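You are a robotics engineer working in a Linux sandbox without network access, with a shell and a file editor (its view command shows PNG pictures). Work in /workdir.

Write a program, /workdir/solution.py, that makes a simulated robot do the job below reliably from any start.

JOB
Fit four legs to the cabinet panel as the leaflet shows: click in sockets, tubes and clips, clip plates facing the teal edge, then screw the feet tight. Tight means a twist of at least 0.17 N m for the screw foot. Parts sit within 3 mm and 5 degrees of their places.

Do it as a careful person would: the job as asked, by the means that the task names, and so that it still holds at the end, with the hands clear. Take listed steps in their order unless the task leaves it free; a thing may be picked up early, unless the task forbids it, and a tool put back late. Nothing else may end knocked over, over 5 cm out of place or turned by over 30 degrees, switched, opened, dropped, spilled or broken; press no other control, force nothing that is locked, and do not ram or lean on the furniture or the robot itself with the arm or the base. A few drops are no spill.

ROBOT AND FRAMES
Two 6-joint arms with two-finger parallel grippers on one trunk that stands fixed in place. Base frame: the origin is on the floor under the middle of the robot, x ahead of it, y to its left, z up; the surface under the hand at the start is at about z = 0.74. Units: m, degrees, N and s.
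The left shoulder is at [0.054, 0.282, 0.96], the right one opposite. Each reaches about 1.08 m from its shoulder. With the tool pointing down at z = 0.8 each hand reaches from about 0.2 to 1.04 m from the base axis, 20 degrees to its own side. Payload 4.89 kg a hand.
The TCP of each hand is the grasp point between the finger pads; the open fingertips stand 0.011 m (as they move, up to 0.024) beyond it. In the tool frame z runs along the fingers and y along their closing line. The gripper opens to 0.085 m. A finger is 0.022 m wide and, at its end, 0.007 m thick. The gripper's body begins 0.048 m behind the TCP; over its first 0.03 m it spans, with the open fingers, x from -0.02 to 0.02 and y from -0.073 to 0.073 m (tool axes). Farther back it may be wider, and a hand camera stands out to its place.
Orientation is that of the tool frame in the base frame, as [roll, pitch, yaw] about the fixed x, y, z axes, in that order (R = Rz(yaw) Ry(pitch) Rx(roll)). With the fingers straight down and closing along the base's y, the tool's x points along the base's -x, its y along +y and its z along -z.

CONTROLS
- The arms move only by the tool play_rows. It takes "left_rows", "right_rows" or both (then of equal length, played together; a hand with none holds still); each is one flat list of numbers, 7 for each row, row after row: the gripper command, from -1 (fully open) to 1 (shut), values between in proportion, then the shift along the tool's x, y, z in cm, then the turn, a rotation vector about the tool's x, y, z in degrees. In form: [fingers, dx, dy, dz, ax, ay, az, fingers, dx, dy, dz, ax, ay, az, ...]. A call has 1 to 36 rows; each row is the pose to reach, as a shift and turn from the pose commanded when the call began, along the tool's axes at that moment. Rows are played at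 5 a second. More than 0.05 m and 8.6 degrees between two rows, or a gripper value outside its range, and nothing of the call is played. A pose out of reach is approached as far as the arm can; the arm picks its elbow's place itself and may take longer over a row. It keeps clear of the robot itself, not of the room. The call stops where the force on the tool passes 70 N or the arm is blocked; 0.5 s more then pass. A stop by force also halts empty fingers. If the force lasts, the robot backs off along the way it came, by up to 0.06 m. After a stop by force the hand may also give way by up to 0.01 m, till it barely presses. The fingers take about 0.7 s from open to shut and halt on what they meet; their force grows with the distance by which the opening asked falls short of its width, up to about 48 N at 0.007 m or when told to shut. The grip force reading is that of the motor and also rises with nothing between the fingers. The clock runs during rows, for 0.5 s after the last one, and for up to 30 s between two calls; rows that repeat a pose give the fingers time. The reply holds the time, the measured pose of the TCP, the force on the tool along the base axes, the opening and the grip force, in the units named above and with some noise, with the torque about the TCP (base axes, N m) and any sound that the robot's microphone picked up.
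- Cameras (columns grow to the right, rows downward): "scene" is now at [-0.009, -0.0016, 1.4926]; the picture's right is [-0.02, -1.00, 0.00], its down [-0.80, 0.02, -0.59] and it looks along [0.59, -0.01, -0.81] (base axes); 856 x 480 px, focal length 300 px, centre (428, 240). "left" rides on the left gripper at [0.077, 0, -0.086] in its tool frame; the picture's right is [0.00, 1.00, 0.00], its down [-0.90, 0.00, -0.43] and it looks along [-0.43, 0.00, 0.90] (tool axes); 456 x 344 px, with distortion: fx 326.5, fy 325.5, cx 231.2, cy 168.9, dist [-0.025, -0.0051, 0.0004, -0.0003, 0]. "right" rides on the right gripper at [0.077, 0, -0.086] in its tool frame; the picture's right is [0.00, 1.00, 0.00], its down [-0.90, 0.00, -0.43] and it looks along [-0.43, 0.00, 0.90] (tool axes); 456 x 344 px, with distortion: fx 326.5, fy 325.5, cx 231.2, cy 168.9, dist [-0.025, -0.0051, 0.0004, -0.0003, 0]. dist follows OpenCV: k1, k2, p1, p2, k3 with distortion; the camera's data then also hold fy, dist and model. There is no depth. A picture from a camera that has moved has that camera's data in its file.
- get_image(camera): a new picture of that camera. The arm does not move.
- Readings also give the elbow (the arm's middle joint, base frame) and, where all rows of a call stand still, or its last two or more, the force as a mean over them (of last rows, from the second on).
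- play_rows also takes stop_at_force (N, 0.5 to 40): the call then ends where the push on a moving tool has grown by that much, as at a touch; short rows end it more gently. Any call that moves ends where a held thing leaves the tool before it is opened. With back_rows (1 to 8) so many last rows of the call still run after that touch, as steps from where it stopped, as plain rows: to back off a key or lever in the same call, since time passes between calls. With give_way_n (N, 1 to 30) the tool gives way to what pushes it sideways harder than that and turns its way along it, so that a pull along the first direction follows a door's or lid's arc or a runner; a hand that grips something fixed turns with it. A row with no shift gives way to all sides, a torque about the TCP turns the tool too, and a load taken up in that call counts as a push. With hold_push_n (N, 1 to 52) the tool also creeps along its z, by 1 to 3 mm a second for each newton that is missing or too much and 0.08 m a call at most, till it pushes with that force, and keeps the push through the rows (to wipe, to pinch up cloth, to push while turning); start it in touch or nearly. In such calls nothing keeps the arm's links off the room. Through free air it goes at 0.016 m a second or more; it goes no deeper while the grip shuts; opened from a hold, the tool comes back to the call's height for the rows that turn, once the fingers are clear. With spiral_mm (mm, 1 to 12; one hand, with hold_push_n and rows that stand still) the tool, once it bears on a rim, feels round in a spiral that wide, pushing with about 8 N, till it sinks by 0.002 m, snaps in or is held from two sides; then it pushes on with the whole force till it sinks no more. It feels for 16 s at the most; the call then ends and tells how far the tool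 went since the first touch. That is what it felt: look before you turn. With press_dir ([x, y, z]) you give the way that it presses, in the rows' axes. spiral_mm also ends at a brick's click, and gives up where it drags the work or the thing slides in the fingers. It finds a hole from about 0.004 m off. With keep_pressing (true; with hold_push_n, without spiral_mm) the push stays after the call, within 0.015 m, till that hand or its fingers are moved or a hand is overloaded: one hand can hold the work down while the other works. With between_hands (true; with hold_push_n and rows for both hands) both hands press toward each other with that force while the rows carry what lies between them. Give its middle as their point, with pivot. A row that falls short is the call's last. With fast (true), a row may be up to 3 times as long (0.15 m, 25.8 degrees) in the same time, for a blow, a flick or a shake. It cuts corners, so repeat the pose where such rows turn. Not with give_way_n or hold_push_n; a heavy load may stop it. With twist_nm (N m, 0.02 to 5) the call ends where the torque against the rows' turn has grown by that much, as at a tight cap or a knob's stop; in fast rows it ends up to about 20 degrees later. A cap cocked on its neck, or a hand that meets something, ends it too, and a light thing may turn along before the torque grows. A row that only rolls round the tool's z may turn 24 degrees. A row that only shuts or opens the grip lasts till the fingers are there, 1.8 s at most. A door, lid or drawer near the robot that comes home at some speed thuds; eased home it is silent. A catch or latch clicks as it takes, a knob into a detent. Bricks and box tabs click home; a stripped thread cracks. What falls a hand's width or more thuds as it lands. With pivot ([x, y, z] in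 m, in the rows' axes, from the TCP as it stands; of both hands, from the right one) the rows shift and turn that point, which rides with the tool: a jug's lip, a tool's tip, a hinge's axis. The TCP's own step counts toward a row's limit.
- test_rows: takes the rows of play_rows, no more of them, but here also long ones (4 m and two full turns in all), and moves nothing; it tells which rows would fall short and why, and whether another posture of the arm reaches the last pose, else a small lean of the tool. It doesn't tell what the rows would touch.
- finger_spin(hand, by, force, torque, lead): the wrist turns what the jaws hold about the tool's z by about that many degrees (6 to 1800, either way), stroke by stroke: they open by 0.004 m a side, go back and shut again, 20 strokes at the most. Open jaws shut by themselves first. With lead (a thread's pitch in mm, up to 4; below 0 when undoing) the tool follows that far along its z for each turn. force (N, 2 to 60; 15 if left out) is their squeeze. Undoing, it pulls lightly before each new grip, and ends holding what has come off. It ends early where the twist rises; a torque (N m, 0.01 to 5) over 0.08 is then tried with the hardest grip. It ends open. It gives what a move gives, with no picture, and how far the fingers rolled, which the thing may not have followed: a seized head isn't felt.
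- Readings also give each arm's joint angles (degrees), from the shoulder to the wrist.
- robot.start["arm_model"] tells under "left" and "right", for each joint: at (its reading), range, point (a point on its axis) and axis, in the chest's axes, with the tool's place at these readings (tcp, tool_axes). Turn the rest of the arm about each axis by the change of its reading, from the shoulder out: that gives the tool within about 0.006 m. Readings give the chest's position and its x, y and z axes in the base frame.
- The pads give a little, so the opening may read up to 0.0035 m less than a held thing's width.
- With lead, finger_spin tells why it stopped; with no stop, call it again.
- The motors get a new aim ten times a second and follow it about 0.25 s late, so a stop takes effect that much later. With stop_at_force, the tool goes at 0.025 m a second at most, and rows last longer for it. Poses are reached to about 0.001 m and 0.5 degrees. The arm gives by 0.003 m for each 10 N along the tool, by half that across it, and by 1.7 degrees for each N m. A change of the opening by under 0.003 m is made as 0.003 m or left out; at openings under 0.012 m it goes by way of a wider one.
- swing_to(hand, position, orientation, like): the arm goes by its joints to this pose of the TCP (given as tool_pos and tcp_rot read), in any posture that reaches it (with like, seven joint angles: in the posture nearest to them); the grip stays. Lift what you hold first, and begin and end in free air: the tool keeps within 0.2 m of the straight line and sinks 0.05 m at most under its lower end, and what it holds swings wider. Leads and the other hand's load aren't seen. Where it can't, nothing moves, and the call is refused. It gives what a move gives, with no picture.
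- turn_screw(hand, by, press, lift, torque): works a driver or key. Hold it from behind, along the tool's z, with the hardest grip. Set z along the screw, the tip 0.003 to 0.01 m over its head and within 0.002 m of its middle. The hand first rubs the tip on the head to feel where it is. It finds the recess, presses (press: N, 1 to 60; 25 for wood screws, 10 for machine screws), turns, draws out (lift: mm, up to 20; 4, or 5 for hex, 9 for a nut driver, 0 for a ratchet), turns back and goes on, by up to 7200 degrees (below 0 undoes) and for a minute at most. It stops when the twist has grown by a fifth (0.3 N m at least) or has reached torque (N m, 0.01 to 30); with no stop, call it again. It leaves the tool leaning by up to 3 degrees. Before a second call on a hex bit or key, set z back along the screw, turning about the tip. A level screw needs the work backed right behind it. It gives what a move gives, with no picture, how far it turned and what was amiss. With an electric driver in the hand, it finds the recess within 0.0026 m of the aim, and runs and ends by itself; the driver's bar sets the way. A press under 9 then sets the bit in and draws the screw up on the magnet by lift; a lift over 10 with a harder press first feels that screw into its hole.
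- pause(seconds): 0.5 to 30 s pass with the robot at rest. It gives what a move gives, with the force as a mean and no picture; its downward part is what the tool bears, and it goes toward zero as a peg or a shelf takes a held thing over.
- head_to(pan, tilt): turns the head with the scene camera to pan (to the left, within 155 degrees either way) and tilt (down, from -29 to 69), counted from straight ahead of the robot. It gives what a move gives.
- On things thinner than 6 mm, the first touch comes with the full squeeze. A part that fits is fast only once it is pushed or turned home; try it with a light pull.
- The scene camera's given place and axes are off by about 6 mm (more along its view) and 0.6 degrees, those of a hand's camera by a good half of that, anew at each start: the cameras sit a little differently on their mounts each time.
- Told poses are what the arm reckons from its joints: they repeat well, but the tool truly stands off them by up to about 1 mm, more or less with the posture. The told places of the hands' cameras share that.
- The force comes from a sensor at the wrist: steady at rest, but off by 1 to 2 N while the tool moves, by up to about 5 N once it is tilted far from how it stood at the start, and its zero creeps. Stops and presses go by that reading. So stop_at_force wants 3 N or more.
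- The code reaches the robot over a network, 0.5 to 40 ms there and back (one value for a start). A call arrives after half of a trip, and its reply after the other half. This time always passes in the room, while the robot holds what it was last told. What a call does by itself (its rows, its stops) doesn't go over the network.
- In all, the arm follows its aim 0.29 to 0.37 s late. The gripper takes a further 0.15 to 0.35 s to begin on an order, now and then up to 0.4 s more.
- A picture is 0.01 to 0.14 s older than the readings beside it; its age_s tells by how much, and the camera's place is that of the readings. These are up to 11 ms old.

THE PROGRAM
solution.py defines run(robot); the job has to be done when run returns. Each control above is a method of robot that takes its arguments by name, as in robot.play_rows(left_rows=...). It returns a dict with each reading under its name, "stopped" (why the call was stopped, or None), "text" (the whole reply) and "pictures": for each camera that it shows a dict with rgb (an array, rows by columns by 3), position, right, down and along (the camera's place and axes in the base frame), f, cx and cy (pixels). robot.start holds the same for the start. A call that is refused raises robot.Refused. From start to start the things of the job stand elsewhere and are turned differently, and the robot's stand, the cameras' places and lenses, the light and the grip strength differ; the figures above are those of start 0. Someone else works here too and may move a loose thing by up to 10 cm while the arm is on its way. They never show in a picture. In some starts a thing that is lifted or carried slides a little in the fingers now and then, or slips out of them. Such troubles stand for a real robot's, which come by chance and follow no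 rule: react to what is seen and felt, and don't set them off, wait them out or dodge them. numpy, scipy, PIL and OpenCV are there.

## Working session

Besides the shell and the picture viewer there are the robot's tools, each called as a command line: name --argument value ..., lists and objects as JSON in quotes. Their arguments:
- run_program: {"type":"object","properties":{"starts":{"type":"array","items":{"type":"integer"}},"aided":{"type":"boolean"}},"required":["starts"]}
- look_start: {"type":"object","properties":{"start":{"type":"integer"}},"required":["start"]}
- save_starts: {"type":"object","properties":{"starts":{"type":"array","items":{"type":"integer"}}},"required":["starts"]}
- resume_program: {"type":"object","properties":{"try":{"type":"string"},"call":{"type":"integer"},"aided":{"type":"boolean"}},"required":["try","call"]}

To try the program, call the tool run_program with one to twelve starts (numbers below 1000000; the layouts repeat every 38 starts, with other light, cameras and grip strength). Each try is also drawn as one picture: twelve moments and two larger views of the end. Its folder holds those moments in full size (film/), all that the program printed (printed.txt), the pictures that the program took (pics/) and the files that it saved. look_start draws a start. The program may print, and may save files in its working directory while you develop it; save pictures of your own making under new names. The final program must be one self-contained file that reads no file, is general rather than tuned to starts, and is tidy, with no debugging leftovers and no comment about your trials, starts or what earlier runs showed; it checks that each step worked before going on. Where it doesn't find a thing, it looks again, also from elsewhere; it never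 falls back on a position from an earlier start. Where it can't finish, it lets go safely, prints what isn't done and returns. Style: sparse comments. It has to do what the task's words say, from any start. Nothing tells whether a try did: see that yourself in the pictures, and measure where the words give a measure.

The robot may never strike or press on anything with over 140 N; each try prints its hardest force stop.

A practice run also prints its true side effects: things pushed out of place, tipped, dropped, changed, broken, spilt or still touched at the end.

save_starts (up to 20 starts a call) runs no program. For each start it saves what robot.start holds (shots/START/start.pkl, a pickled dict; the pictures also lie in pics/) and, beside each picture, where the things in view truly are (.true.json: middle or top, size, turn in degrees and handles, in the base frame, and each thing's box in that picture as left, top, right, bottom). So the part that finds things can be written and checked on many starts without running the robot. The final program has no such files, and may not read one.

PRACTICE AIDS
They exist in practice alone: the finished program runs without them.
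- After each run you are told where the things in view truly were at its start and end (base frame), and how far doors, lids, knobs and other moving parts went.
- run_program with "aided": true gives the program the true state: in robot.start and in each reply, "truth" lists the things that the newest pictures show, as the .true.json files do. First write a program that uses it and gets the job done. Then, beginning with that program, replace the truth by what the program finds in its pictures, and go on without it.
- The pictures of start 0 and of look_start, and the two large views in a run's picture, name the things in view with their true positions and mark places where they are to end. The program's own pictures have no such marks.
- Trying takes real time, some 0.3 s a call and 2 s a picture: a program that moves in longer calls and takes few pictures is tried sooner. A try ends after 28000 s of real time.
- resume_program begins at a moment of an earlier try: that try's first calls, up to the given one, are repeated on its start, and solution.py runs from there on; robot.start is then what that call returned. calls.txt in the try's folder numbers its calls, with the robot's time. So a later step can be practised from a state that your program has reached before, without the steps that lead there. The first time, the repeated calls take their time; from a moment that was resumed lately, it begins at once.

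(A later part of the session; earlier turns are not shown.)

```bash
cd /workdir && cat src/c_vision.py src/e_world.py
```

```text
from b_shapes import *  # DEV


def sample(image, pixels):
    pixels = np.asarray(pixels, np.float32)
    rows = pixels.reshape(-1, pixels.shape[-2], 2)
    return cv2.remap(image, rows, None, cv2.INTER_LINEAR, borderMode=cv2.BORDER_REPLICATE).reshape(pixels.shape[:-1])


def fill_hull(image, pixels, value):
    hull = cv2.convexHull(np.round(np.clip(pixels, -3000, 3000) * 16).astype(np.int32))
    cv2.fillConvexPoly(image, hull, value, shift=4)


def camera_pose(picture):
    axes = np.array([picture["right"], picture["down"], picture["along"]], float).T
    return np.array(picture["position"], float), Rotation.from_matrix(axes).as_matrix()


class View:
    """A picture, the pose of its camera, and how much each pixel looks like each material."""

    def __init__(self, picture, neutral=0.0, pose=None):
        rgb = picture["rgb"].astype(np.float32)
        self.focal = np.array([picture["f"], picture.get("fy", picture["f"])])
        self.centre = np.array([picture["cx"], picture["cy"]])
        self.dist = np.array(picture.get("dist", np.zeros(5)), float)
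        self.told = self.position, self.axes = pose or camera_pose(picture)
        self.size = np.array(rgb.shape[1::-1])
        self.gray = cv2.GaussianBlur(rgb.mean(2), (0, 0), 0.7)
        log = np.log(cv2.GaussianBlur(rgb, (0, 0), 1.0) + 4)
        self.blue = log[..., 2] - (log[..., 0] + log[..., 1]) / 2
        self.green = log[..., 1] - log[..., 0]
        self.neutral, self.tones, self.ridges = neutral, {}, None
        self.picture = picture  # DEV
        self.clear = np.ones(self.gray.shape, np.uint8)

    def correct(self, fix):
        self.position, self.axes = self.told[0] + self.told[1] @ fix[:3], self.told[1] @ turn(fix[3:6])

    def halved(self):
        """The view at half the resolution, for things close to the lens."""
        view = copy.copy(self)
        view.full = self  # DEV
        view.gray, view.blue, view.green, clear = (cv2.resize(image, None, fx=0.5, fy=0.5, interpolation=cv2.INTER_AREA)
                                                   for image in (self.gray, self.blue, self.green, self.clear * 255))
        view.clear, view.tones, view.ridges = clear // 255, {}, None
        view.focal, view.centre, view.size = self.focal / 2, self.centre / 2 - 0.25, self.size // 2
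        return view

    def cover(self, lumps, margin=2):
        mask = np.zeros_like(self.clear)
        for lump in lumps:
            lump = lump[(lump - self.position) @ self.axes[:, 2] > 0.005]
            if len(lump):
                fill_hull(mask, self.project(lump), 1)
        self.clear = self.clear & (1 - cv2.dilate(mask, np.ones((2 * margin + 1,) * 2, np.uint8)))

    def project(self, points):
        c = (np.asarray(points) - self.position) @ self.axes
        n = np.clip(c[..., :2] / np.maximum(c[..., 2:], 1e-3), -3, 3)
        k1, k2, p1, p2, k3 = self.dist
        x, y = n[..., 0], n[..., 1]
        r = np.minimum(x * x + y * y, 1.5)
        gain = 1 + r * (k1 + r * (k2 + r * k3))
        bent = np.stack([x * gain + 2 * p1 * x * y + p2 * (r + 2 * x * x),
                         y * gain + 2 * p2 * x * y + p1 * (r + 2 * y * y)], -1)
        return bent * self.focal + self.centre

    def on_level(self, pixels, z):
        n = ((np.asarray(pixels, float) - self.centre) / self.focal).reshape(-1, 1, 2)
        n = cv2.undistortPoints(n, np.eye(3), self.dist).reshape(-1, 2)
        rays = np.c_[n, np.ones(len(n))] @ self.axes.T
        return self.position + rays * (z - self.position[2]) / np.minimum(rays[:, 2:], -1e-3)

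    def shows(self, pixels, margin=2):
        inside = ((pixels >= margin) & (pixels <= self.size - 1 - margin)).all(-1)
        at = np.clip(pixels + 0.5, 0, self.size - 1).astype(int)
        return inside & (self.clear[at[..., 1], at[..., 0]] > 0)

    def tone(self, name):
        """From -1 to 1: how much each pixel looks dark, blue, yellow or like wood."""
        if name not in self.tones:
            blue = self.blue - self.neutral
            wood = (blue < -0.2) & (self.gray > 55) & (self.clear > 0)
            level = np.median(self.gray[wood]) if wood.mean() > 0.03 else 0.6 * np.percentile(self.gray, 80)
            gray = self.gray / level
            if name == "wood":
                tone = np.tanh((-0.17 - blue) / 0.06)
            elif name == "yellow":
                tone = np.minimum(np.tanh((-0.62 - blue) / 0.12), np.tanh((self.green - 0.36 * blue - 0.03) / 0.06))
            elif name == "dark":
                tone = np.tanh((0.72 + np.clip(blue + 0.12, -0.3, 0) * 1.3 - gray) / 0.1)
            else:
                tone = np.tanh((blue - 0.026) / 0.02)
                tone = np.where(blue > -0.1, np.maximum(tone, np.clip((0.8 - gray) * 6, -1, 0.1)), tone)
                tone = np.minimum(tone, np.clip((gray - 0.55) * 6, -0.3, 1))
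            self.tones[name] = tone.astype(np.float32)
        return self.tones[name]


def find_holes(view):
    """Middles of the round holes in bright surfaces, taken at the panel's level."""
    size = int(view.focal[0] * 0.028 / (view.position[2] - PANEL_TOP)) | 1
    ground = cv2.morphologyEx(view.gray, cv2.MORPH_CLOSE, np.ones((size, size), np.uint8))
    mask = (view.gray < 0.72 * ground) & (ground > 0.6 * np.percentile(ground, 97))
    _, _, stats, middles = cv2.connectedComponentsWithStats(mask.astype(np.uint8))
    spokes, radii, found = circle(1, 0, 24), np.arange(0.004, 0.012, 0.0001), []
    design = np.c_[spokes[:, :2], np.ones(24)]
    for area, middle in zip(stats[1:, 4], middles[1:]):
        at = view.on_level([middle], PANEL_TOP)[0]
        rim = view.project(at + 0.008 * spokes)
        if not view.shows(rim, 4).all() or not 0.5 < area / (cv2.contourArea(rim.astype(np.float32)) + 1e-6) < 1.7:
            continue
        for _ in range(2):
            profile = sample(view.gray, view.project(at + spokes[:, None] * radii[:, None]))
            r = radii[ndimage.gaussian_filter1d(profile, 6, axis=1, order=1).argmax(1)]
            fit = np.linalg.lstsq(design, r, rcond=None)[0]
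            at = at + [fit[0], fit[1], 0]
        if np.std(r - design @ fit) < 0.0002 + 0.4 * np.linalg.norm(view.position - at) / view.focal[0]:
            found.append(at)
    return np.array(found).reshape(-1, 3)


def fit_flat(model, seen):
    """The shift and yaw that lay the model's points on the seen ones."""
    a, b = (model - model.mean(0))[:, :2] @ [1, 1j], (seen - seen.mean(0))[:, :2] @ [1, 1j]
    yaw = np.degrees(np.angle(np.vdot(a, b)))
    return seen.mean(0) - yawed(yaw) @ model.mean(0), yaw


def find_panel(view):
    """Middle and yaw (but for a half turn) of the panel's pattern of holes, or None."""
    holes, best = find_holes(view), (0.008, None)
    for a, b in itertools.permutations(holes, 2):
        if abs(np.linalg.norm(a - b) - np.linalg.norm(HOLES[0] - HOLES[2])) < 0.015:
            p, yaw = fit_flat(HOLES[[0, 2]], np.array([a, b]))
            gaps = np.linalg.norm((p + HOLES @ yawed(yaw).T)[:, None] - holes, axis=2)
            if gaps.min(1).max() < best[0]:
                best = gaps.min(1).max(), fit_flat(HOLES, holes[gaps.argmin(1)])
    return best[1]


def calibrate(views, p, yaw):
    """A hand camera's offset from its told pose, and the panel's pose, from the holes in several views."""
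    sights = []
    for view in views:
        for hole in find_holes(view):
            gaps = np.linalg.norm(p + HOLES @ yawed(yaw).T - hole, axis=1)
            if gaps.min() < 0.035:
                sights.append((view, gaps.argmin(), view.project(hole)))

    def misses(x):
        holes = [x[6], x[7], PANEL_TOP] + HOLES @ yawed(x[8]).T
        for view in views:
            view.correct(x)
        return np.concatenate([view.project(holes[k]) - at for view, k, at in sights] + [x[:3] * 20, x[3:6] * 0.2])

    if len(sights) < 8:
        return None
    fit = least_squares(misses, [0] * 6 + [p[0], p[1], yaw], loss="soft_l1", f_scale=0.3,
                        x_scale=[0.001] * 3 + [0.1] * 3 + [0.001, 0.001, 0.1])
    if np.median(np.abs(misses(fit.x))) > 0.5:
        return None
    return fit.x[:6], np.array([*fit.x[6:8], PANEL_TOP]), fit.x[8]


def panel_tint(view, p, yaw):
    at = view.project(p + grid(np.linspace(-0.08, 0.08, 9), np.linspace(-0.06, 0.06, 9), [0]) @ yawed(yaw).T)
    return float(np.median(sample(view.blue, at)[view.shows(at)])) + 0.028


def tealness(views, p, yaw):
    """How much greener than the panel the long edge on the side of the panel's -y is."""
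    total = 0.0
    for view in views:
        strip = grid(np.linspace(-0.13, 0.13, 27), np.linspace(-0.13, -0.118, 13), [0]).reshape(27, 13, 3)
        at = view.project(p + strip @ yawed(yaw).T)
        green, seen = sample(view.green, at), view.shows(at).all(1)
        total += np.clip(green.max(1) - green[:, -1] - 0.04, 0, 0.2)[seen].sum()
    return total


def mean_tone(views, name, points, maps=None):
    total, count = 0.0, 0.0
    for k, view in enumerate(views):
        at = view.project(points)
        seen = view.shows(at)
        total, count = total + seen * sample(maps[k] if maps else view.tone(name), at), count + seen
    return total / np.maximum(count, 1), count


def match_furniture(views, points, woody, xs, ys, yaws):
    """The place and yaw at which the points look most like wood where they should, and least elsewhere."""
    def best(places, yaws):
        scores = [mean_tone(views, "wood", places[:, None] + points @ yawed(yaw).T)[0] @ woody for yaw in yaws]
        j, i = np.unravel_index(np.argmax(scores), (len(yaws), len(places)))
        return places[i], yaws[j], scores[j][i] / len(points)

    p, yaw, score = best(grid(xs, ys, [TABLE]), yaws)
    for step in (0.008, 0.003, 0.001):
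        near = np.arange(-2, 3)
        p, yaw, score = best(p + grid(near * step, near * step, [0]), yaw + near * step * 300)
    return p, yaw, score


def outline_points(low, high, z, count):
    xs, ys = np.linspace(low[0], high[0], count), np.linspace(low[1], high[1], count)
    return np.vstack([grid(xs, ys[[0, -1]], [z]), grid(xs[[0, -1]], ys[1:-1], [z])])


BOARD = [((-0.145, -0.13, 0), (0.145, 0.13, 0.012)), ((-0.095, -0.1, 0), (-0.045, 0.1, 0.026)),
         ((0.075, -0.1, 0), (0.125, 0.1, 0.036))]


def find_board(views, xs, ys, yaws):
    points, woody = [], []
    for (low, high), sign in zip(BOARD, (-1, 1, 1)):
        for inset in (0.004, 0.012, -0.004, -0.012):
            points.append(outline_points(np.add(low, inset), np.subtract(high, inset), high[2], 5))
            woody += [sign * np.sign(inset)] * len(points[-1])
    return match_furniture(views, np.vstack(points), np.array(woody), xs, ys, yaws)


def find_leaflet(views, xs, ys):
    face = lambda sides, zs: grid([0], sides, zs) @ np.array([[1, 0, 0], [0, 1, 0], [0.364, 0, 1]]) - [0.096, 0, 0]
    paper = np.vstack([face(np.linspace(-0.2, 0.2, 15), [0.008, 0.025]), face([-0.2, 0.2], np.arange(0.04, 0.13, 0.02))])
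    wood = np.vstack([grid([-0.104, -0.12], np.linspace(-0.2, 0.2, 15), [0]), face([-0.225, 0.225], np.arange(0, 0.13, 0.02))])
    woody = np.r_[-np.ones(len(paper)), np.ones(len(wood))]
    return match_furniture(views, np.vstack([paper, wood]), woody, xs, ys, np.arange(-24, 25, 4))


def match_panel(views, p, yaw):
    """The panel's pose by its outline, up to some way from where it stood."""
    inside = grid(np.linspace(-0.14, 0.14, 9), np.linspace(-0.108, 0.108, 7), [0.018])
    outside = outline_points((-0.163, -0.137), (0.163, 0.13), 0.009, 14)
    near = np.arange(-0.13, 0.131, 0.013)
    p, yaw, score = match_furniture(views, np.vstack([inside, outside]), np.r_[-np.ones(len(inside)), np.ones(len(outside))],
                                    p[0] + near, p[1] + near, yaw + np.arange(-40, 41, 5))
    return np.array([*p[:2], PANEL_TOP]), yaw, score
from d_parts import *  # DEV

PANEL = ((-0.15, -0.1245, -0.018), (0.15, 0.1175, 0))
SEAT = {SOCKET: TABLE + 0.025, TUBE: TABLE + 0.061, CLIP: TABLE + 0.066, FOOT: TABLE + 0.098}
MOUTH = {SOCKET: PANEL_TOP, TUBE: TABLE + 0.044, CLIP: TABLE + 0.099, FOOT: TABLE + 0.099}


class Stack(Shape):
    """The parts of a leg as one shape about the tube's middle; the last one stands proud by rise."""

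    def __init__(self, shapes, rise):
        self.top = [shape for shape in shapes if shape is not CLIP][-1]
        self.members = [(shape, SEAT[shape] - SEAT[TUBE] + rise * (shape is shapes[-1])) for shape in shapes]
        self.members.sort(key=lambda member: member[0] is not self.top)
        self.points = np.vstack([shape.points + z * UP for shape, z in self.members])
        self.tangents = np.vstack([shape.tangents for shape, _ in self.members])
        self.walls = [wall + [0, z] for shape, z in self.members for wall in shape.walls]
        self.tone, self.marked, self.size = "mixed", self.top.marked, 0.05
        self.name = '+'.join(s.name for s in shapes)  # DEV

    def distance(self, points):
        return np.min([shape.distance(points - z * UP) for shape, z in self.members], 0)


class World:
    """What stands where. The panel's frame has the teal edge, and with it legs 0 and 1, on its -y."""

    def __init__(self):
        self.panel = self.leaflet = None
        self.boards, self.loose, self.legs = [], [], [[] for _ in HOLES]

    def hole(self, leg):
        return self.panel[0] + yawed(self.panel[1]) @ HOLES[leg]

    def seated(self, shape, leg):
        return Part(shape, [*self.hole(leg)[:2], SEAT[shape]], yawed(self.panel[1] - 90))

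    def stack(self, leg, shapes, rise=0.0, yaw=0.0):
        return Part(Stack(shapes, rise), [*self.hole(leg)[:2], SEAT[TUBE]], yawed(self.panel[1] - 90 + yaw), floor=PANEL_TOP)

    @property
    def fitted(self):
        return [self.seated(shape, leg) for leg, shapes in enumerate(self.legs) for shape in shapes]

    def boxes(self, points):
        """For each box of the furniture: the points from its middle, its half size and its top."""
        for (p, yaw), boxes in [(self.panel, [PANEL])] + [(board, BOARD) for board in self.boards]:
            local = (points - p) @ yawed(yaw)
            for low, high in np.array(boxes):
                yield local - (low + high) / 2, (high - low) / 2, p[2] + high[2]

    def ground(self, points):
        return np.min([points[..., 2] - TABLE] + [box_distance(at, half) for at, half, _ in self.boxes(points)], 0)

    def height(self, points):
        return np.max([np.where((np.abs(at) < half)[..., :2].all(-1), top, TABLE) for at, half, top in self.boxes(points)], 0)

    def leaflet_distance(self, points):
        x, y, z = np.moveaxis((points - self.leaflet[0]) @ yawed(self.leaflet[1]), -1, 0)
        slope = np.maximum((np.abs(x) - 0.096) * 0.94 + z * 0.342, z - 0.265)
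        return np.hypot(np.maximum(slope, 0), np.maximum(np.abs(y) - 0.21, 0)) - 0.012

    def leaflet_points(self):
        x, y, z = grid([-1, 1], np.linspace(-0.21, 0.21, 15), np.linspace(0.03, 0.265, 10)).T
        return self.leaflet[0] + np.stack([x * (0.096 - 0.364 * z), y, z], 1) @ yawed(self.leaflet[1]).T

    def distance(self, points, skip=()):
        d = np.minimum(self.leaflet_distance(points), points[..., 2] - TABLE - 0.13)
        walls = np.minimum(AHEAD - points[..., 0], ASIDE - np.abs(points[..., 1]))
        low = points[..., 2] < TABLE + 0.21
        points = points[low]
        e = np.minimum(self.ground(points), self.leaflet_distance(points))
        for part in self.loose + self.fitted:
            if part not in skip:
                near = np.linalg.norm(points - part.p, axis=1) - part.shape.size < e
                e[near] = np.minimum(e[near], part.distance(points[near]))
        d[low] = e
        return np.minimum(d, walls)
```

```bash
cd /workdir && cat src/d_parts.py
```

```text
from c_vision import *  # DEV

PAR = {SOCKET: 0.6, TUBE: 0.51, CLIP: 0.68, FOOT: 0.6}


def silhouette(shape, pixels, size):
    mask = np.zeros(size[::-1], np.uint8)
    for lump in np.split(pixels, shape.cuts):
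        fill_hull(mask, lump, 1)
    return mask


def attitudes(shape):
    if shape is CLIP:
        return [yawed(a) @ turn([0, tilt, 0]) @ yawed(spin) for a in range(0, 360, 15)
                for tilt, spin in ((0, 0), (90, 0), (90, 70), (90, 180))]
    tilts = {SOCKET: (28, 57, 85, 110, 150), TUBE: (55, 76, 90, 104), FOOT: (30, 58, 90, 122, 155)}[shape]
    return [np.eye(3), turn([0, 180, 0])] + [yawed(a) @ turn([0, tilt, 0]) for tilt in tilts
                                             for a in np.arange(0, 360, 10 if shape is TUBE else 360 / 24 if 40 < tilt < 140 else 24)]


def edge_maps(view):
    """For each of eight directions, how near each pixel is to an edge that faces that way."""
    if view.ridges is None:
        gray = np.log(cv2.GaussianBlur(view.gray, (0, 0), 0.8) + 30)
        gx, gy = (cv2.Sobel(gray, cv2.CV_32F, *order) / 4 for order in ((1, 0), (0, 1)))
        size, angle = np.hypot(gx, gy) + 1e-6, np.arctan2(gy, gx)
        at = np.stack(np.meshgrid(*map(np.arange, view.size)), -1)
        step = np.stack([gx, gy], -1) / size[..., None]
        crest = (size >= sample(size, at + step)) & (size >= sample(size, at - step))
        strength = np.clip((size - 0.015) / 0.06, 0, 1) * crest * view.clear
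        view.ridges = [strength * np.cos(angle - k * np.pi / 8) ** 8 for k in range(8)]
    return view.ridges


def propose(shape, views, spot, span, height, keep=4):
    """Poses near a spot, resting on the ground, at which the shape's edges and tone match the views best."""
    cell, near = 0.0015, np.arange(-span, span + 1e-6, 0.002)
    levels = np.arange(TABLE + 0.008, TABLE + 0.075, 0.002)
    places = grid(spot[0] + near, spot[1] + near, levels)
    wide = np.arange(-25, len(near) + 25) * 0.002 - span
    relief = height(spot + grid(wide, wide, [0])).reshape(len(wide), -1)
    reliefs = np.stack([ndimage.minimum_filter(relief, 7), ndimage.maximum_filter(relief, 7)])
    reliefs = sliding_window_view(reliefs, (len(near),) * 2, (1, 2))
    inner, slack = int(1.3 * shape.size / cell), int((span + 0.02) / cell)
    patches = []
    for view in views:
        middle, scale = view.project(spot), view.focal[0] * cell / ((spot - view.position) @ view.axes[:, 2])
        if scale > 0 and view.shows(middle):
            cut = lambda image: cv2.warpAffine(
                image.astype(np.float32), np.c_[np.eye(2) * scale, middle - (inner + slack) * scale],
                (2 * (inner + slack) + 1,) * 2, flags=cv2.INTER_LINEAR | cv2.WARP_INVERSE_MAP)
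            spread = np.ones((2 * int(scale / 2 + 0.5) + 1,) * 2, np.uint8)
            maps = [cv2.GaussianBlur(cut(cv2.dilate(image.astype(np.float32), spread)), (0, 0), 1.0) for image in edge_maps(view)]
            maps = np.array(maps + [0.1 * cut(view.tone(shape.tone) * view.clear)])
            at = np.clip((view.project(places) - middle) / scale + slack + 0.5, 0, 2 * slack).astype(int)
            patches.append((view, scale, sliding_window_view(maps, (2 * slack + 1,) * 2, (1, 2)), at[:, 1] * (2 * slack + 1) + at[:, 0]))
    found = []
    for R in attitudes(shape) if patches else ():
        hull = shape.hull @ R.T
        i, j = np.round(hull[:, :2].T / 0.002).astype(int) + 25
        rests = reliefs[:, i, j] - hull[:, 2, None, None]
        racked = shape.cuts[0] if shape.tone == "dark" and R[2, 2] > 0.99 else 0
        low = np.maximum(rests[0, racked:].max(0), TABLE - hull[:, 2].min())
        allowed = np.flatnonzero((levels > low[..., None] - 0.004) & (levels < rests[1].max(0)[..., None] + 0.004))
        p, total = np.array([*spot[:2], np.median(low)]), 0.0
        for view, scale, windows, at in patches:
            points, side, _ = shape.edges((view.position - p) @ R, 2)
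            points = p + points @ R.T
            pixels = view.project(np.vstack([[p], points, points + 0.001 * side @ R.T]))
            edge, out = np.split(pixels[1:] - pixels[0], 2)
            facing = np.round(np.arctan2(*(out - edge).T[::-1]) * 8 / np.pi).astype(int) % 8
            x, y = np.clip(np.stack([edge, 0.7 * edge]) / scale + inner + 0.5, 0, 2 * inner).astype(int).transpose(2, 0, 1)
            match = windows[facing, y[0], x[0]].sum(0) / (len(edge) + 10) + windows[8, y[1, ::3], x[1, ::3]].mean(0)
            total = total + match.ravel()[at[allowed]]
        if len(allowed):
            found.append(Part(shape, places[allowed[total.argmax()]], R, total.max() / len(patches)))
    found.sort(key=lambda part: -part.score)
    chosen = []
    for part in found:
        wanted = len(chosen) < keep or abs(part.axis[2]) > 0.99 and shape is not CLIP
        if wanted and all(twist_between(part, other) > 22 for other in chosen):
            chosen.append(part)
    return chosen


def twist_between(a, b):
    tilt = angle_between(a.axis, b.axis)
    return max(min(tilt, 180 - tilt), angle_between(a.R[:, 0], b.R[:, 0])) if a.shape is CLIP else tilt


def edge_profiles(part, view, offsets):
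    """The part's visible edge points, their normals in the picture, and the edge strength along these."""
    points, side, kind = part.shape.edges((view.position - part.p) @ part.R)
    points, side = part.placed(points), side @ part.R.T
    at = view.project(points)
    seen = view.shows(at, 3) & (points[:, 2] > part.floor)
    points, at, kind = points[seen], at[seen], kind[seen]
    normal = unit(view.project(points + 0.0005 * side[seen]) - at)
    if not len(points):
        return points, normal, np.zeros((0, len(offsets))), kind
    line = at[:, None] + offsets[:, None] * normal[:, None]
    along = normal[:, None, ::-1] * [1, -1]

    def beside(image, s):
        return sum(sample(image, line + s * normal[:, None] + t * along) for t in (-1, 1)) / 2

    ahead, behind = beside(view.gray, 1), beside(view.gray, -1)
    level = (ahead + behind) / 2
    scale = level.mean(1, keepdims=True) + 30
    rise = (ahead - behind) / scale
    tint = (beside(view.blue, 1) - beside(view.blue, -1)) * np.clip(level / 80, 0, 1) ** 2
    if part.shape.tone == "dark":
        border = np.maximum(rise, -0.3 * rise)
    elif part.shape.tone == "blue":
        border = 0.6 * np.abs(rise) + np.clip(-2 * tint, 0, 0.3)
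    elif part.shape.tone == "yellow":
        border = 0.4 * np.abs(rise) + np.maximum(0.5 * tint, 0)
    else:
        rise, border = np.copysign(np.hypot(rise, 0.5 * tint), rise), np.hypot(rise, 0.5 * tint)
    strength = np.where(kind[:, None] == OUTLINE, border, np.abs(rise))
    if part.shape.top in (SOCKET, TUBE):
        strength[kind == MARK] = np.maximum(rise, -0.3 * rise)[kind == MARK]
    elif part.shape.top is FOOT and MARK in kind:
        a, b = ((beside(view.gray, s) - beside(view.gray, 0)) / scale for s in (2, -2))
        thin = 2.5 * np.maximum(np.minimum(a, b), 0) + 1.5 * np.maximum(-np.maximum(a, b), 0)
        strength[kind == MARK] = thin[kind == MARK]
    return points, normal, strength, kind


def refine(part, views, reaches=(0.004, 0.003, 0.002, 0.0012), hold=None):
    """Moves the part's edges onto the pictures' edges; hold(part) gives further equations on the step."""
    for reach in reaches:
        rows, misses, weights = [], [], []
        for view in views:
            depth = np.linalg.norm(part.p - view.position) / view.focal[0]
            width = max(1.5, reach / depth)
            offsets = np.arange(-int(3 * width), int(3 * width) + 1) * 0.5
            points, normal, strength, kind = edge_profiles(part, view, offsets)
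            if len(points) < 5:
                continue
            peak = (strength[:, 1:-1] >= strength[:, :-2]) & (strength[:, 1:-1] > strength[:, 2:])
            k = (np.sqrt(np.abs(strength[:, 1:-1])) * peak * np.exp(-0.5 * (offsets[1:-1] / width) ** 2)).argmax(1) + 1
            a, b, c = (strength[np.arange(len(k)), k + j] for j in (-1, 0, 1))
            shift = offsets[k] + 0.5 * np.clip(0.5 * (a - c) / np.minimum(a - 2 * b + c, -1e-6), -0.5, 0.5)
            at = view.project(points)
            slope = np.stack([((view.project(points + 1e-4 * e) - at) * normal).sum(1) / 1e-4 for e in np.eye(3)], 1)
            rows.append(np.c_[slope, np.cross(points - part.p, slope)] * depth)
            misses.append(shift * depth)
            trust = np.clip(b / 0.12, 0, 1) ** 2 * peak.any(1) * np.where(kind == MARK, 2.5, 1)
            weights.append(trust / (0.0003 + 0.5 * depth) ** 2 / 8)
        if not rows:
            break
        J, miss, weight = np.vstack(rows), np.concatenate(misses), np.concatenate(weights)
        A, target = hold(part) if hold else (np.zeros((0, 6)), np.zeros(0))
        stiff, step = np.diag([1 / 0.01 ** 2] * 3 + [1 / 0.3 ** 2] * 3) + A.T @ A, np.zeros(6)
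        for scale in (1.0, 0.5, 0.35, 0.3):
            w = weight / (1 + ((miss - J @ step) / (scale * reach)) ** 2) ** 2
            step = np.linalg.solve((J.T * w) @ J + stiff, (J.T * w) @ miss + A.T @ target)
        part = Part(part.shape, part.p + step[:3], turn(np.degrees(step[3:])) @ part.R, floor=part.floor)
    return part


def upright(part):
    """Holds a part upright at its height."""
    rows = np.eye(6)[2:5] / [[0.0001], [0.001], [0.001]]
    return rows, np.r_[0, np.cross(part.axis, UP)[:2] / 0.001]


def level(part):
    """Holds a part's axis vertical, either way up."""
    return np.eye(6)[3:5] / 0.002, np.cross(part.axis, UP * np.sign(part.axis[2]))[:2] / 0.002


def edge_shares(part, views):
    """How much of the outline, of the inner edges and of the mark the pictures bear out."""
    found, kinds = [], []
    for view in views:
        _, _, strength, kind = edge_profiles(part, view, np.arange(-6, 7) * 0.5)
        near, wide = strength[:, 4:9].max(1, initial=0), strength.max(1, initial=0)
        found.append(np.clip(near / np.where(kind == OUTLINE, 0.1, 0.07), 0, 1) * (near / np.maximum(wide, 1e-6)) ** 2)
        kinds.append(kind)
    found, kind = np.concatenate(found), np.concatenate(kinds)
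    shares = [(found[kind == k].sum() + 4) / ((kind == k).sum() + 8) for k in (OUTLINE, INNER, MARK)]
    return np.array(shares) * ((kind == OUTLINE).sum() >= 15)


def likeness(part, views):
    part.score = edge_shares(part, views) @ [0.45, 0.3, 0.25]
    return part


def surface(part, views):
    """How well the part's tone fills its outline, and how many edges inside it are left over."""
    tones, left = [], []
    for view in views:
        points = edge_profiles(part, view, np.zeros(1))[0]
        hull = np.maximum(part.placed(part.shape.hull), [-np.inf, -np.inf, part.floor])
        mask = silhouette(part.shape, view.project(hull), view.size) & view.clear
        if len(points) and mask.any():
            tones.append(view.tone(part.shape.tone)[mask > 0])
            rest, reach = mask.copy(), int(0.002 * view.focal[0] / np.linalg.norm(part.p - view.position)) + 1
            for x, y in np.round(view.project(points)).astype(int):
                cv2.circle(rest, (x, y), reach, 0, -1)
            left.append(sum(ridge[rest > 0].sum() for ridge in edge_maps(view)) / np.sqrt(mask.sum()) / 10)
    return (np.concatenate(tones).mean(), np.mean(left)) if tones else (-1, 1)


def rate(part, views, ground=None):
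    """Scores a part: above 0 where the pictures bear it out, and less where it floats or is sunk in the ground."""
    part.score = np.r_[edge_shares(part, views), surface(part, views)] @ [0.34, 0.28, 0.24, 0.14, -0.08] - PAR[part.shape]
    if ground:
        gaps = ground(part.placed(part.shape.hull))
        racked = part.shape.tone == "dark" and part.axis[2] > 0.95
        gap = min(abs(gaps.min()), abs(gaps[part.shape.cuts[0]:].min()) if racked else 1)
        part.score += 0.03 * (abs(part.axis[2]) > 0.9995) - np.clip(12 * (gap - 0.002), 0, 0.1)
    return part


def track(part, views, span=0.016):
    """An upright part, shifted sideways to where its edges match best."""
    shifts = grid(*[np.arange(-span, span + 1e-6, 0.001)] * 2, [0])
    total = -3 * np.linalg.norm(shifts, axis=1)
    for view in views:
        points, normal, _, _ = edge_profiles(part, view, np.zeros(1))
        maps = np.array([cv2.GaussianBlur(ridge, (0, 0), 1.0) for ridge in edge_maps(view)])
        facing = np.round(np.arctan2(normal[:, 1], normal[:, 0]) * 8 / np.pi).astype(int) % 8
        at = np.clip(view.project(points + shifts[:, None]) + 0.5, 0, view.size - 1).astype(int)
        total += 2.5 * maps[facing, at[..., 1], at[..., 0]].sum(1) / (len(points) + 10) / len(views)
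    moved = Part(part.shape, part.p + shifts[total.argmax()], part.R, floor=part.floor)
    return likeness(refine(moved, views, (0.002, 0.0012, 0.001), upright), views)


def settle(guess, views, ground):
    """The best fit from a guess; one that is nearly vertical is also tried as exactly so."""
    parts = [refine(guess, views, hold=level)] if abs(guess.axis[2]) > 0.99 else []
    parts.append(refine(parts[0], views, (0.002, 0.0012)) if parts else refine(guess, views))
    return max((rate(part, views, ground) for part in parts), key=lambda part: part.score)


def identify(tone, views, spot, world):
    """The likely parts at a spot, the best first."""
    guesses = [part for shape in SHAPES if shape.tone == tone
               for part in propose(shape, views, spot, 0.024 if shape is CLIP else 0.018, world.height)]
    return sorted((settle(guess, views, world.ground) for guess in guesses), key=lambda part: -part.score)


def spots_of(tone, levels, views, xs, ys, known):
    """Places at these heights where the views agree on a tone outside the known parts, the strongest first."""
    maps = []
    for view in views:
        image = np.maximum(view.tone(tone), 0) * view.clear
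        for part in known:
            if view.shows(view.project(part.p), -60):
                image *= 1 - silhouette(part.shape, view.project(part.placed(1.1 * part.shape.hull)), view.size)
        maps.append(cv2.GaussianBlur(image, (0, 0), 0.007 * view.focal[0] / (view.position[2] - TABLE)))
    points = grid(xs, ys, TABLE + np.array(levels)).reshape(len(xs), -1, 3)
    value, count = mean_tone(views, tone, points, maps)
    value = (value * count / (count + 0.3) * (count > 1)).reshape(len(xs), len(ys), -1)
    value = cv2.GaussianBlur(value.max(2), (0, 0), 1.2)
    peaks = np.argwhere((value == ndimage.maximum_filter(value, 7)) & (value > 0.17))
    return [np.array([xs[i], ys[j], TABLE + 0.03]) for i, j in sorted(peaks, key=lambda ij: -value[tuple(ij)])]
```

```bash
cd /workdir && cat src/f_arm.py src/dev.py
```

```text
from e_world import *  # DEV

SPINE = np.array([(k, t) for k, n in enumerate((8, 3, 2, 4)) for t in np.linspace(0, 1, n + 1)[1:]])
GIRTH = np.array([0.055] * 13 + [0.05, 0.045, 0.042, 0.04])


class Arm:
    """Moves one arm. Poses are (position, rotation); the load is a Part in the tool's frame."""

    def __init__(self, cell, name):
        self.cell, self.world, self.name, self.side = cell, cell.world, name, 1 if name == "left" else -1
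        start = cell.robot.start
        self.model = Kinematics(start["arm_model"][name], np.array(start["chest position"]))
        self.aim, self.width, self.load, self.gap, self.other = self.pose, OPEN, None, 0.0, None
        position, axes = camera_pose(start["pictures"][name])
        self.mount = self.aim[1].T @ (position - self.aim[0]), self.aim[1].T @ axes
        self.fix, self.neutral = np.zeros(6), 0.0

    def reading(self, name):
        return np.array(self.cell.state[f"{self.name}_{name}"], float)

    @property
    def pose(self):
        return self.reading("tool_pos"), Rotation.from_euler("xyz", self.reading("tcp_rot"), degrees=True).as_matrix()

    @property
    def joints(self):
        q = self.model.inverse(*self.aim)[0][0]
        return q + 360 * np.round((np.delete(self.reading("joint angles"), 2) - q) / 360)

    @property
    def held(self):
        return self.load.carried(*self.pose)

    def body(self, q, width, load=None):
        """Points of the hand, its load and the links at these joint angles, and their radii."""
        p, R, joints = self.model.forward(q)
        local = hand_points(width) if load is None else np.vstack([hand_points(width), load.placed(load.shape.hull[::2])])
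        spine = np.concatenate([joints, (p - 0.125 * R[:, :, 2])[:, None]], 1)
        k, t = SPINE[:, 0].astype(int), SPINE[:, 1:]
        points = np.concatenate([p[:, None] + local @ R.transpose(0, 2, 1), spine[:, k] * (1 - t) + spine[:, k + 1] * t], 1)
        return points, np.r_[np.zeros(len(local)), GIRTH]

    def distance(self, points, q, width):
        (p,), (R,), _ = self.model.forward(q)
        links = self.body(q, width)[0][0, -len(GIRTH):]
        d = np.min([np.linalg.norm(points - link, axis=-1) - radius for link, radius in zip(links, GIRTH)], 0)
        near = np.linalg.norm(points - p, axis=-1) < 0.22
        local = (points[near] - p) @ R
        d[near] = np.minimum(d[near], hand_distance(local, width))
        if self.load:
            d[near] = np.minimum(d[near], self.load.distance(local))
        return d

    def clearance(self, q, width, load=None, other=None, floor=TABLE):
        """The least gap to the room at each of these joint angles; also to the other arm, given its angles."""
        points, radii = self.body(q, width, load)
        d = np.minimum(self.world.distance(points), points[..., 2] - floor)
        if other is not None:
            d = np.minimum(d, self.other.distance(points, other, float(self.other.reading("opening"))))
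        return (d - radii).min(1)

    def rows(self, poses):
        p0, R0 = self.aim
        return [float(x) for p, R in poses for x in (1 - 2 * self.width / OPEN, *(R0.T @ (p - p0) * 100), *turn_of(R0.T @ R))]

    def call(self, rows, aim, **options):
        """Plays rows that end at the pose aim; tells whether they were stopped."""
        options = {name: value for name, value in options.items() if value is not None}
        reply = self.cell.call("play_rows", **{f"{self.name}_rows": rows}, **options)
        if self.load and "left the tool" in (reply["stopped"] or ""):
            self.cell.call("pause", seconds=1)
        p, R = self.pose
        off = np.r_[p - aim[0], turn_of(R @ aim[1].T)]
        lost = reply["stopped"] or np.linalg.norm(off[:3]) > 0.0012 or np.linalg.norm(off[3:]) > 0.6
        self.aim = (p, R) if lost else (aim[0] + 0.4 * off[:3], turn(0.4 * off[3:]) @ aim[1])
        if self.load and self.reading("opening") < min(0.012, self.gap - 0.008):
            self.cell.astray, shape, self.load = p, self.load.shape, None
            raise Trouble(f"the {shape.name} slipped out of the {self.name} hand")
        return bool(reply["stopped"])

    def follow(self, poses, **options):
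        while poses:
            n = next((k for k, (_, R) in enumerate(poses) if k and np.linalg.norm(turn_of(self.aim[1].T @ R)) > 170), 36)
            part, poses = poses[:min(n, 36)], poses[min(n, 36):]
            if self.call(self.rows(part), part[-1], **options):
                return True
        return False

    def line(self, p, R=None, step=0.03, **options):
        p0, R0 = self.aim
        angle = np.zeros(3) if R is None else turn_of(R @ R0.T)
        n = int(max(np.linalg.norm(p - p0) / step, np.linalg.norm(angle) / 7)) + 1
        return self.follow([(p0 + (p - p0) * t, turn(angle * t) @ R0) for t in np.r_[1:n + 1, n] / n], **options)

    def shift(self, by, **options):
        return self.line(self.aim[0] + by, **options)

    def grip(self, width):
        self.width = min(width, OPEN)
        self.follow([self.aim])

    def back_off(self, distance):
        self.shift(-distance * self.aim[1][:, 2], step=0.02)

    def release(self):
        self.load = None
        self.grip(self.gap + 0.014)

    def roll(self, angle, pitch=0.0, step=22, **options):
        p, R = self.aim
        angles = [*np.linspace(0, angle, int(abs(angle) / step) + 2)[1:], angle]
        rows = [float(x) for a in angles for x in (1 - 2 * self.width / OPEN, 0, 0, 100 * pitch * a / 360, 0, 0, a)]
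        return self.call(rows, (p + pitch * angle / 360 * R[:, 2], R @ yawed(angle)), **options)

    def push(self, force, rows=8, **options):
        down = [float(x) for x in -self.aim[1][2]]
        self.follow([self.aim] * rows, hold_push_n=force, press_dir=down, **options)
        self.aim = self.pose

    def path(self, waypoints):
        """Joint angles through the waypoints, one row apart."""
        q = np.vstack([np.linspace(a, b, 40) for a, b in zip(waypoints, waypoints[1:])])
        p, R, _ = self.model.forward(q)
        turns = np.linalg.norm(turn_of(R[1:] @ R[:-1].transpose(0, 2, 1)), axis=1)
        time = np.r_[0, np.cumsum(np.maximum(np.linalg.norm(np.diff(p, axis=0), axis=1) / 0.043, turns / 7.6) + 1e-9)]
        at = np.linspace(0, time[-1], int(time[-1]) + 2)
        return np.stack([np.interp(at, time, column) for column in q.T], 1)

    def reachable(self, q):
        q = q[np.unique(np.linspace(0, len(q) - 1, 36).astype(int))]
        rows = np.reshape(self.rows(zip(*self.model.forward(q)[:2])), (-1, 7))
        for before, row in zip(rows[:, 4:], rows[1:, 4:]):
            row[:] = min(row, row - 360 * unit(row), key=lambda way: np.linalg.norm(way - before))
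        return "fall short" not in self.cell.robot.test_rows(**{f"{self.name}_rows": rows.ravel().tolist()})["text"]

    def route(self, p, R, then=()):
        """A clear way to a pose, from which the arm can go on through the joint angles then; or None."""
        start, other = self.joints, self.other.joints
        (goal,), (margin,) = self.model.inverse(p, R)
        width = max(self.width, float(self.reading("opening")))
        if margin < 1 or self.clearance(goal, width, self.load, other)[0] < 0.002:
            return None
        ends = self.clearance([start, goal], width, self.load, other, TABLE + 0.07)
        ways = [[]]
        for level in TABLE + np.array([0.19, 0.27, 0.42]):
            via, margin = self.model.inverse([[*at[:2], max(at[2], level)] for at in (self.aim[0], p)], [self.aim[1], R])
            home = self.model.inverse([0.42, 0.1 * self.side, level], DOWN)[0][0]
            home[5] = (start[5] + goal[5]) / 2
            up, over = ([q] if m > 1 else [] for q, m in zip(via, margin))
            ways += [up + over, up + [home] + over]
        for way in ways:
            q = self.path([start, *way, goal])
            at = self.model.forward(q)[0]
            need = np.minimum(*(end - 0.002 + 0.2 * np.linalg.norm(at - at[k], axis=1) for end, k in zip(ends, (0, -1))))
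            if (self.clearance(q, width, self.load, other, TABLE + 0.07) >= np.minimum(need, 0.025)).all():
                if self.reachable(np.vstack([q[1:], *then])):
                    return q[1:]
        return None

    def go(self, p, R, then=()):
        """Goes to a pose if there is a way; tells whether there was."""
        q = self.route(p, R, then)
        if q is None:
            return False
        poses = list(zip(*self.model.forward(q)[:2]))
        if self.follow(poses + poses[-1:]) or np.linalg.norm(self.pose[0] - p) > 0.01:
            raise Trouble(f"the {self.name} arm was stopped on its way")
        return True

    def park(self):
        for x, y, z in ((0.36, 0.74, 0.38), (0.45, 0.6, 0.42), (0.4, 0.5, 0.5)):
            q = self.model.inverse([x, y * self.side, TABLE + z], DOWN)[0][0]
            q[5] = self.joints[5].clip(-120, 120)
            (p,), (R,), _ = self.model.forward(q)
            if np.linalg.norm(p - self.aim[0]) < 0.02 or self.go(p, R):
                return
        raise Trouble(f"the {self.name} arm finds no way aside")

    def look(self):
        picture = self.cell.robot.get_image(camera=self.name)["pictures"][self.name]
        p, R = self.pose
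        view = View(picture, self.neutral, (p + R @ self.mount[0], R @ self.mount[1]))
        view.correct(self.fix)
        view.tool = p, R  # DEV
        view.cover([p + lump @ R.T for lump in hand_lumps(float(self.reading("opening")))])
        p, R = self.other.pose
        view.cover([p + corners(*box) * [1, s, 1] @ R.T for box in hand_boxes(float(self.other.reading("opening")))[:2] for s in (1, -1)
                    if np.linalg.norm(p - view.position) < 0.4])
        return view

    def look_at(self, target, distance, ray=None, yaws=(), apart=(), high=0.08):
        """A view of the target along about that ray, with the tool at about one of these yaws, unlike the views apart."""
        leans = [np.eye(3)] + [turn(lean * heading(a)) for lean in (11, 22, 33) for a in range(0, 360, 30)]
        R = np.array([yawed(a) @ lean @ DOWN for a in range(0, 360, 15) for lean in leans])
        rays = R @ unit(self.mount[1] @ [0, -high, 1])
        p = target - distance * rays - R @ self.mount[0]
        q, margin = self.model.inverse(p, R)
        cost = np.abs(q - self.joints).max(1) / 60 + np.maximum(15 - margin, 0) / 5
        cost += np.degrees(np.arccos(np.minimum(rays @ unit(-UP if ray is None else ray), 1))) / (40 if ray is None else 3)
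        if yaws:
            cost += 10 * np.min([1 + R[:, :, 0] @ heading(yaw) for yaw in yaws], 0)
        for view in apart:
            cost += np.maximum(38 - np.degrees(np.arccos(np.minimum(rays @ unit(target - view.position), 1))), 0) / 4
        sight = target - rays[:, None] * np.linspace(0.06, distance, 8)[:, None]
        cost += 200 * np.maximum(0.02 - self.world.distance(sight).min(1), 0)
        order = [k for k in np.argsort(cost) if margin[k] > 3 and rays[k, 2] < -0.8][:150]
        if order:
            room = self.clearance(q[order], self.width, self.load, other=self.other.joints)
            for k in np.array(order)[room > 0.025][:12]:
                if self.go(p[k], R[k]):
                    view = self.look()
                    view.cover([self.held.placed(self.load.shape.hull)] if self.load else [], 4)
                    return view
        return None
import time,pickle,os,cv2,numpy as np
cv2.setNumThreads(1)
np.set_printoptions(precision=3,suppress=True,linewidth=200)
T0=time.time(); CELL=[None]; N=[0]; VERBOSE=True
F=[None]
def log(*a):
    if F[0] is None: F[0]=open('log.txt','w')
    c=CELL[0]
    print('[%d %.0f]'%(N[0],c.state['clock'] if c else 0),*[np.round(x,3) if isinstance(x,(float,np.floating)) else x for x in a],file=F[0],flush=True)
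def wrap(robot):
    for n in ('play_rows','get_image','test_rows','head_to','pause'):
        def f(_f=getattr(robot,n),_n=n,**k):
            r=_f(**k); N[0]+=1
            if r.get('truth') is not None and _n=='get_image': TRUTH[0]=r['truth']
            if _n=='test_rows' and 'short' in r['text']: log('   test_rows:',r['text'][:150])
            return r
        setattr(robot,n,f)
    TRUTH[0]=robot.start.get('truth')
TRUTH=[None]; tried=[]
def call(cell,name,k):
    CELL[0]=cell; r=cell.state
    h=[l for l in r['text'].splitlines() if l.startswith('heard')]
    if 'blocked' in (r['stopped'] or ''): log('   joints',r['left_joint angles'],r['left_elbow'],r['right_joint angles'],r['right_elbow'])
    if r['stopped'] or h: log('   call',(r['stopped'] or '')[:110],h)
def pack(v): return dict(picture=v.picture,position=v.position,axes=v.axes,neutral=v.neutral,clear=np.packbits(v.clear),tool=v.tool)
def unpack(d,View):
    v=View(d['picture'],d['neutral']); v.position,v.axes,v.tool=d['position'],d['axes'],d['tool']
    v.clear=np.unpackbits(d['clear'])[:v.gray.size].reshape(v.gray.shape); return v
def packparts(ps): return [(p.shape.name,p.p,p.R,p.score) for p in ps]
def save(kind,cell,views,**k):
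    w=cell.world
    pickle.dump(dict(views=[pack(v) for v in views],panel=w.panel,boards=w.boards,leaflet=w.leaflet,loose=packparts(w.loose),legs=[[s.name for s in l] for l in w.legs],truth=TRUTH[0],truth0=cell.robot.start.get('truth'),**k),open('%s_%04d.pkl'%(kind,N[0]),'wb'))
def stock(cell,views,middle,span):
    save('stock',cell,views,middle=middle,span=span); stock.t=time.time()
def show(p):
    s='%s %s tilt %.0f score %.2f'%(p.shape.name,np.round(p.p*1e3),np.degrees(np.arccos(np.clip(p.axis[2],-1,1))),p.score)
    if TRUTH[0]:
        t=min(TRUTH[0],key=lambda t:np.linalg.norm(t['centre']-p.p))
        c=p.p+(p.R[:,0]*0.0055 if p.shape.name=='clip' else 0)
        if np.linalg.norm(c-t['centre'])<0.03: s+=' | %s err %s tilt %d'%(t['name'].split()[-1],np.round((c-t['centre'])*1e3,1),t['tilt'])
    return s
def stocked(cell,views,middle,span):
    log('stock',middle,'%.1fs'%(time.time()-stock.t))
    for p in cell.world.loose:
        if np.abs(p.p-middle)[:2].max()<span: log('    ',show(p))
def draw(v,parts,sc=2):
    im=cv2.resize(v.picture['rgb'][:,:,::-1].copy(),None,fx=sc,fy=sc,interpolation=cv2.INTER_CUBIC)
    for part in parts:
        pts,_,o=part.shape.edges((v.position-part.p)@part.R)
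        P=part.placed(pts)
        for (x,y),oo,z in zip(v.project(P),o,P[:,2]):
            if z>part.floor: cv2.circle(im,(int(sc*(x+.5)),int(sc*(y+.5))),0,(0,255,0) if oo==1 else (0,0,255),-1)
    return im
def shot(name,views,parts):
    cv2.imwrite('%s_%04d.jpg'%(name,N[0]),np.hstack([draw(v,parts) for v in views]))

def measured(cell,arm,views,old):
    import a_base as A
    best=arm.held
    d=(arm.load.p-old.p)*1e3; a=A.turn_of(arm.load.R@old.R.T)
    t=min(TRUTH[0],key=lambda t:np.linalg.norm(t['centre']-best.p)) if TRUTH[0] else None
    o=old.carried(*arm.pose); oc=o.p+(o.R[:,0]*0.0055 if o.shape.name=='clip' else 0)
    log('   held',arm.name,len(views),show(best),'SLID' if np.linalg.norm(d)>2.2 or np.linalg.norm(a)>2 else '','shift',d.round(1),'turn',a.round(1),*(('true shift',(arm.pose[1].T@(t['centre']-oc)*1e3).round(1)) if t else ()))
    views=[views[0].full]+views[1:]
    save('held',cell,views,old=packparts([old]),best=packparts([best]),pose=arm.pose,gap=arm.gap)
    shot('held',views,[best])
def sighted(cell,views,leg,part):
    if part.score<0.68: log('      sight',leg,part.shape.name,part.score,(part.p-cell.world.hole(leg))[:2]*1e3); shot('sight%d'%leg,views,[part])

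RESUME=[None]
def checkpoint(job,steps):
    import b_shapes as B
    class P(pickle.Pickler):
        def persistent_id(self,o):
            if o is job.robot: return 'robot'
            if isinstance(o,B.Shape): return o.name
    P(open('step_%04d.pkl'%N[0],'wb')).dump((job,steps,N[0]))
def restore(robot):
    import b_shapes as B
    class U(pickle.Unpickler):
        def persistent_load(self,k): return robot if k=='robot' else {s.name:s for s in B.SHAPES}[k]
    job,steps,N[0]=U(open(RESUME[0],'rb')).load(); CELL[0]=job
    return job,steps
```

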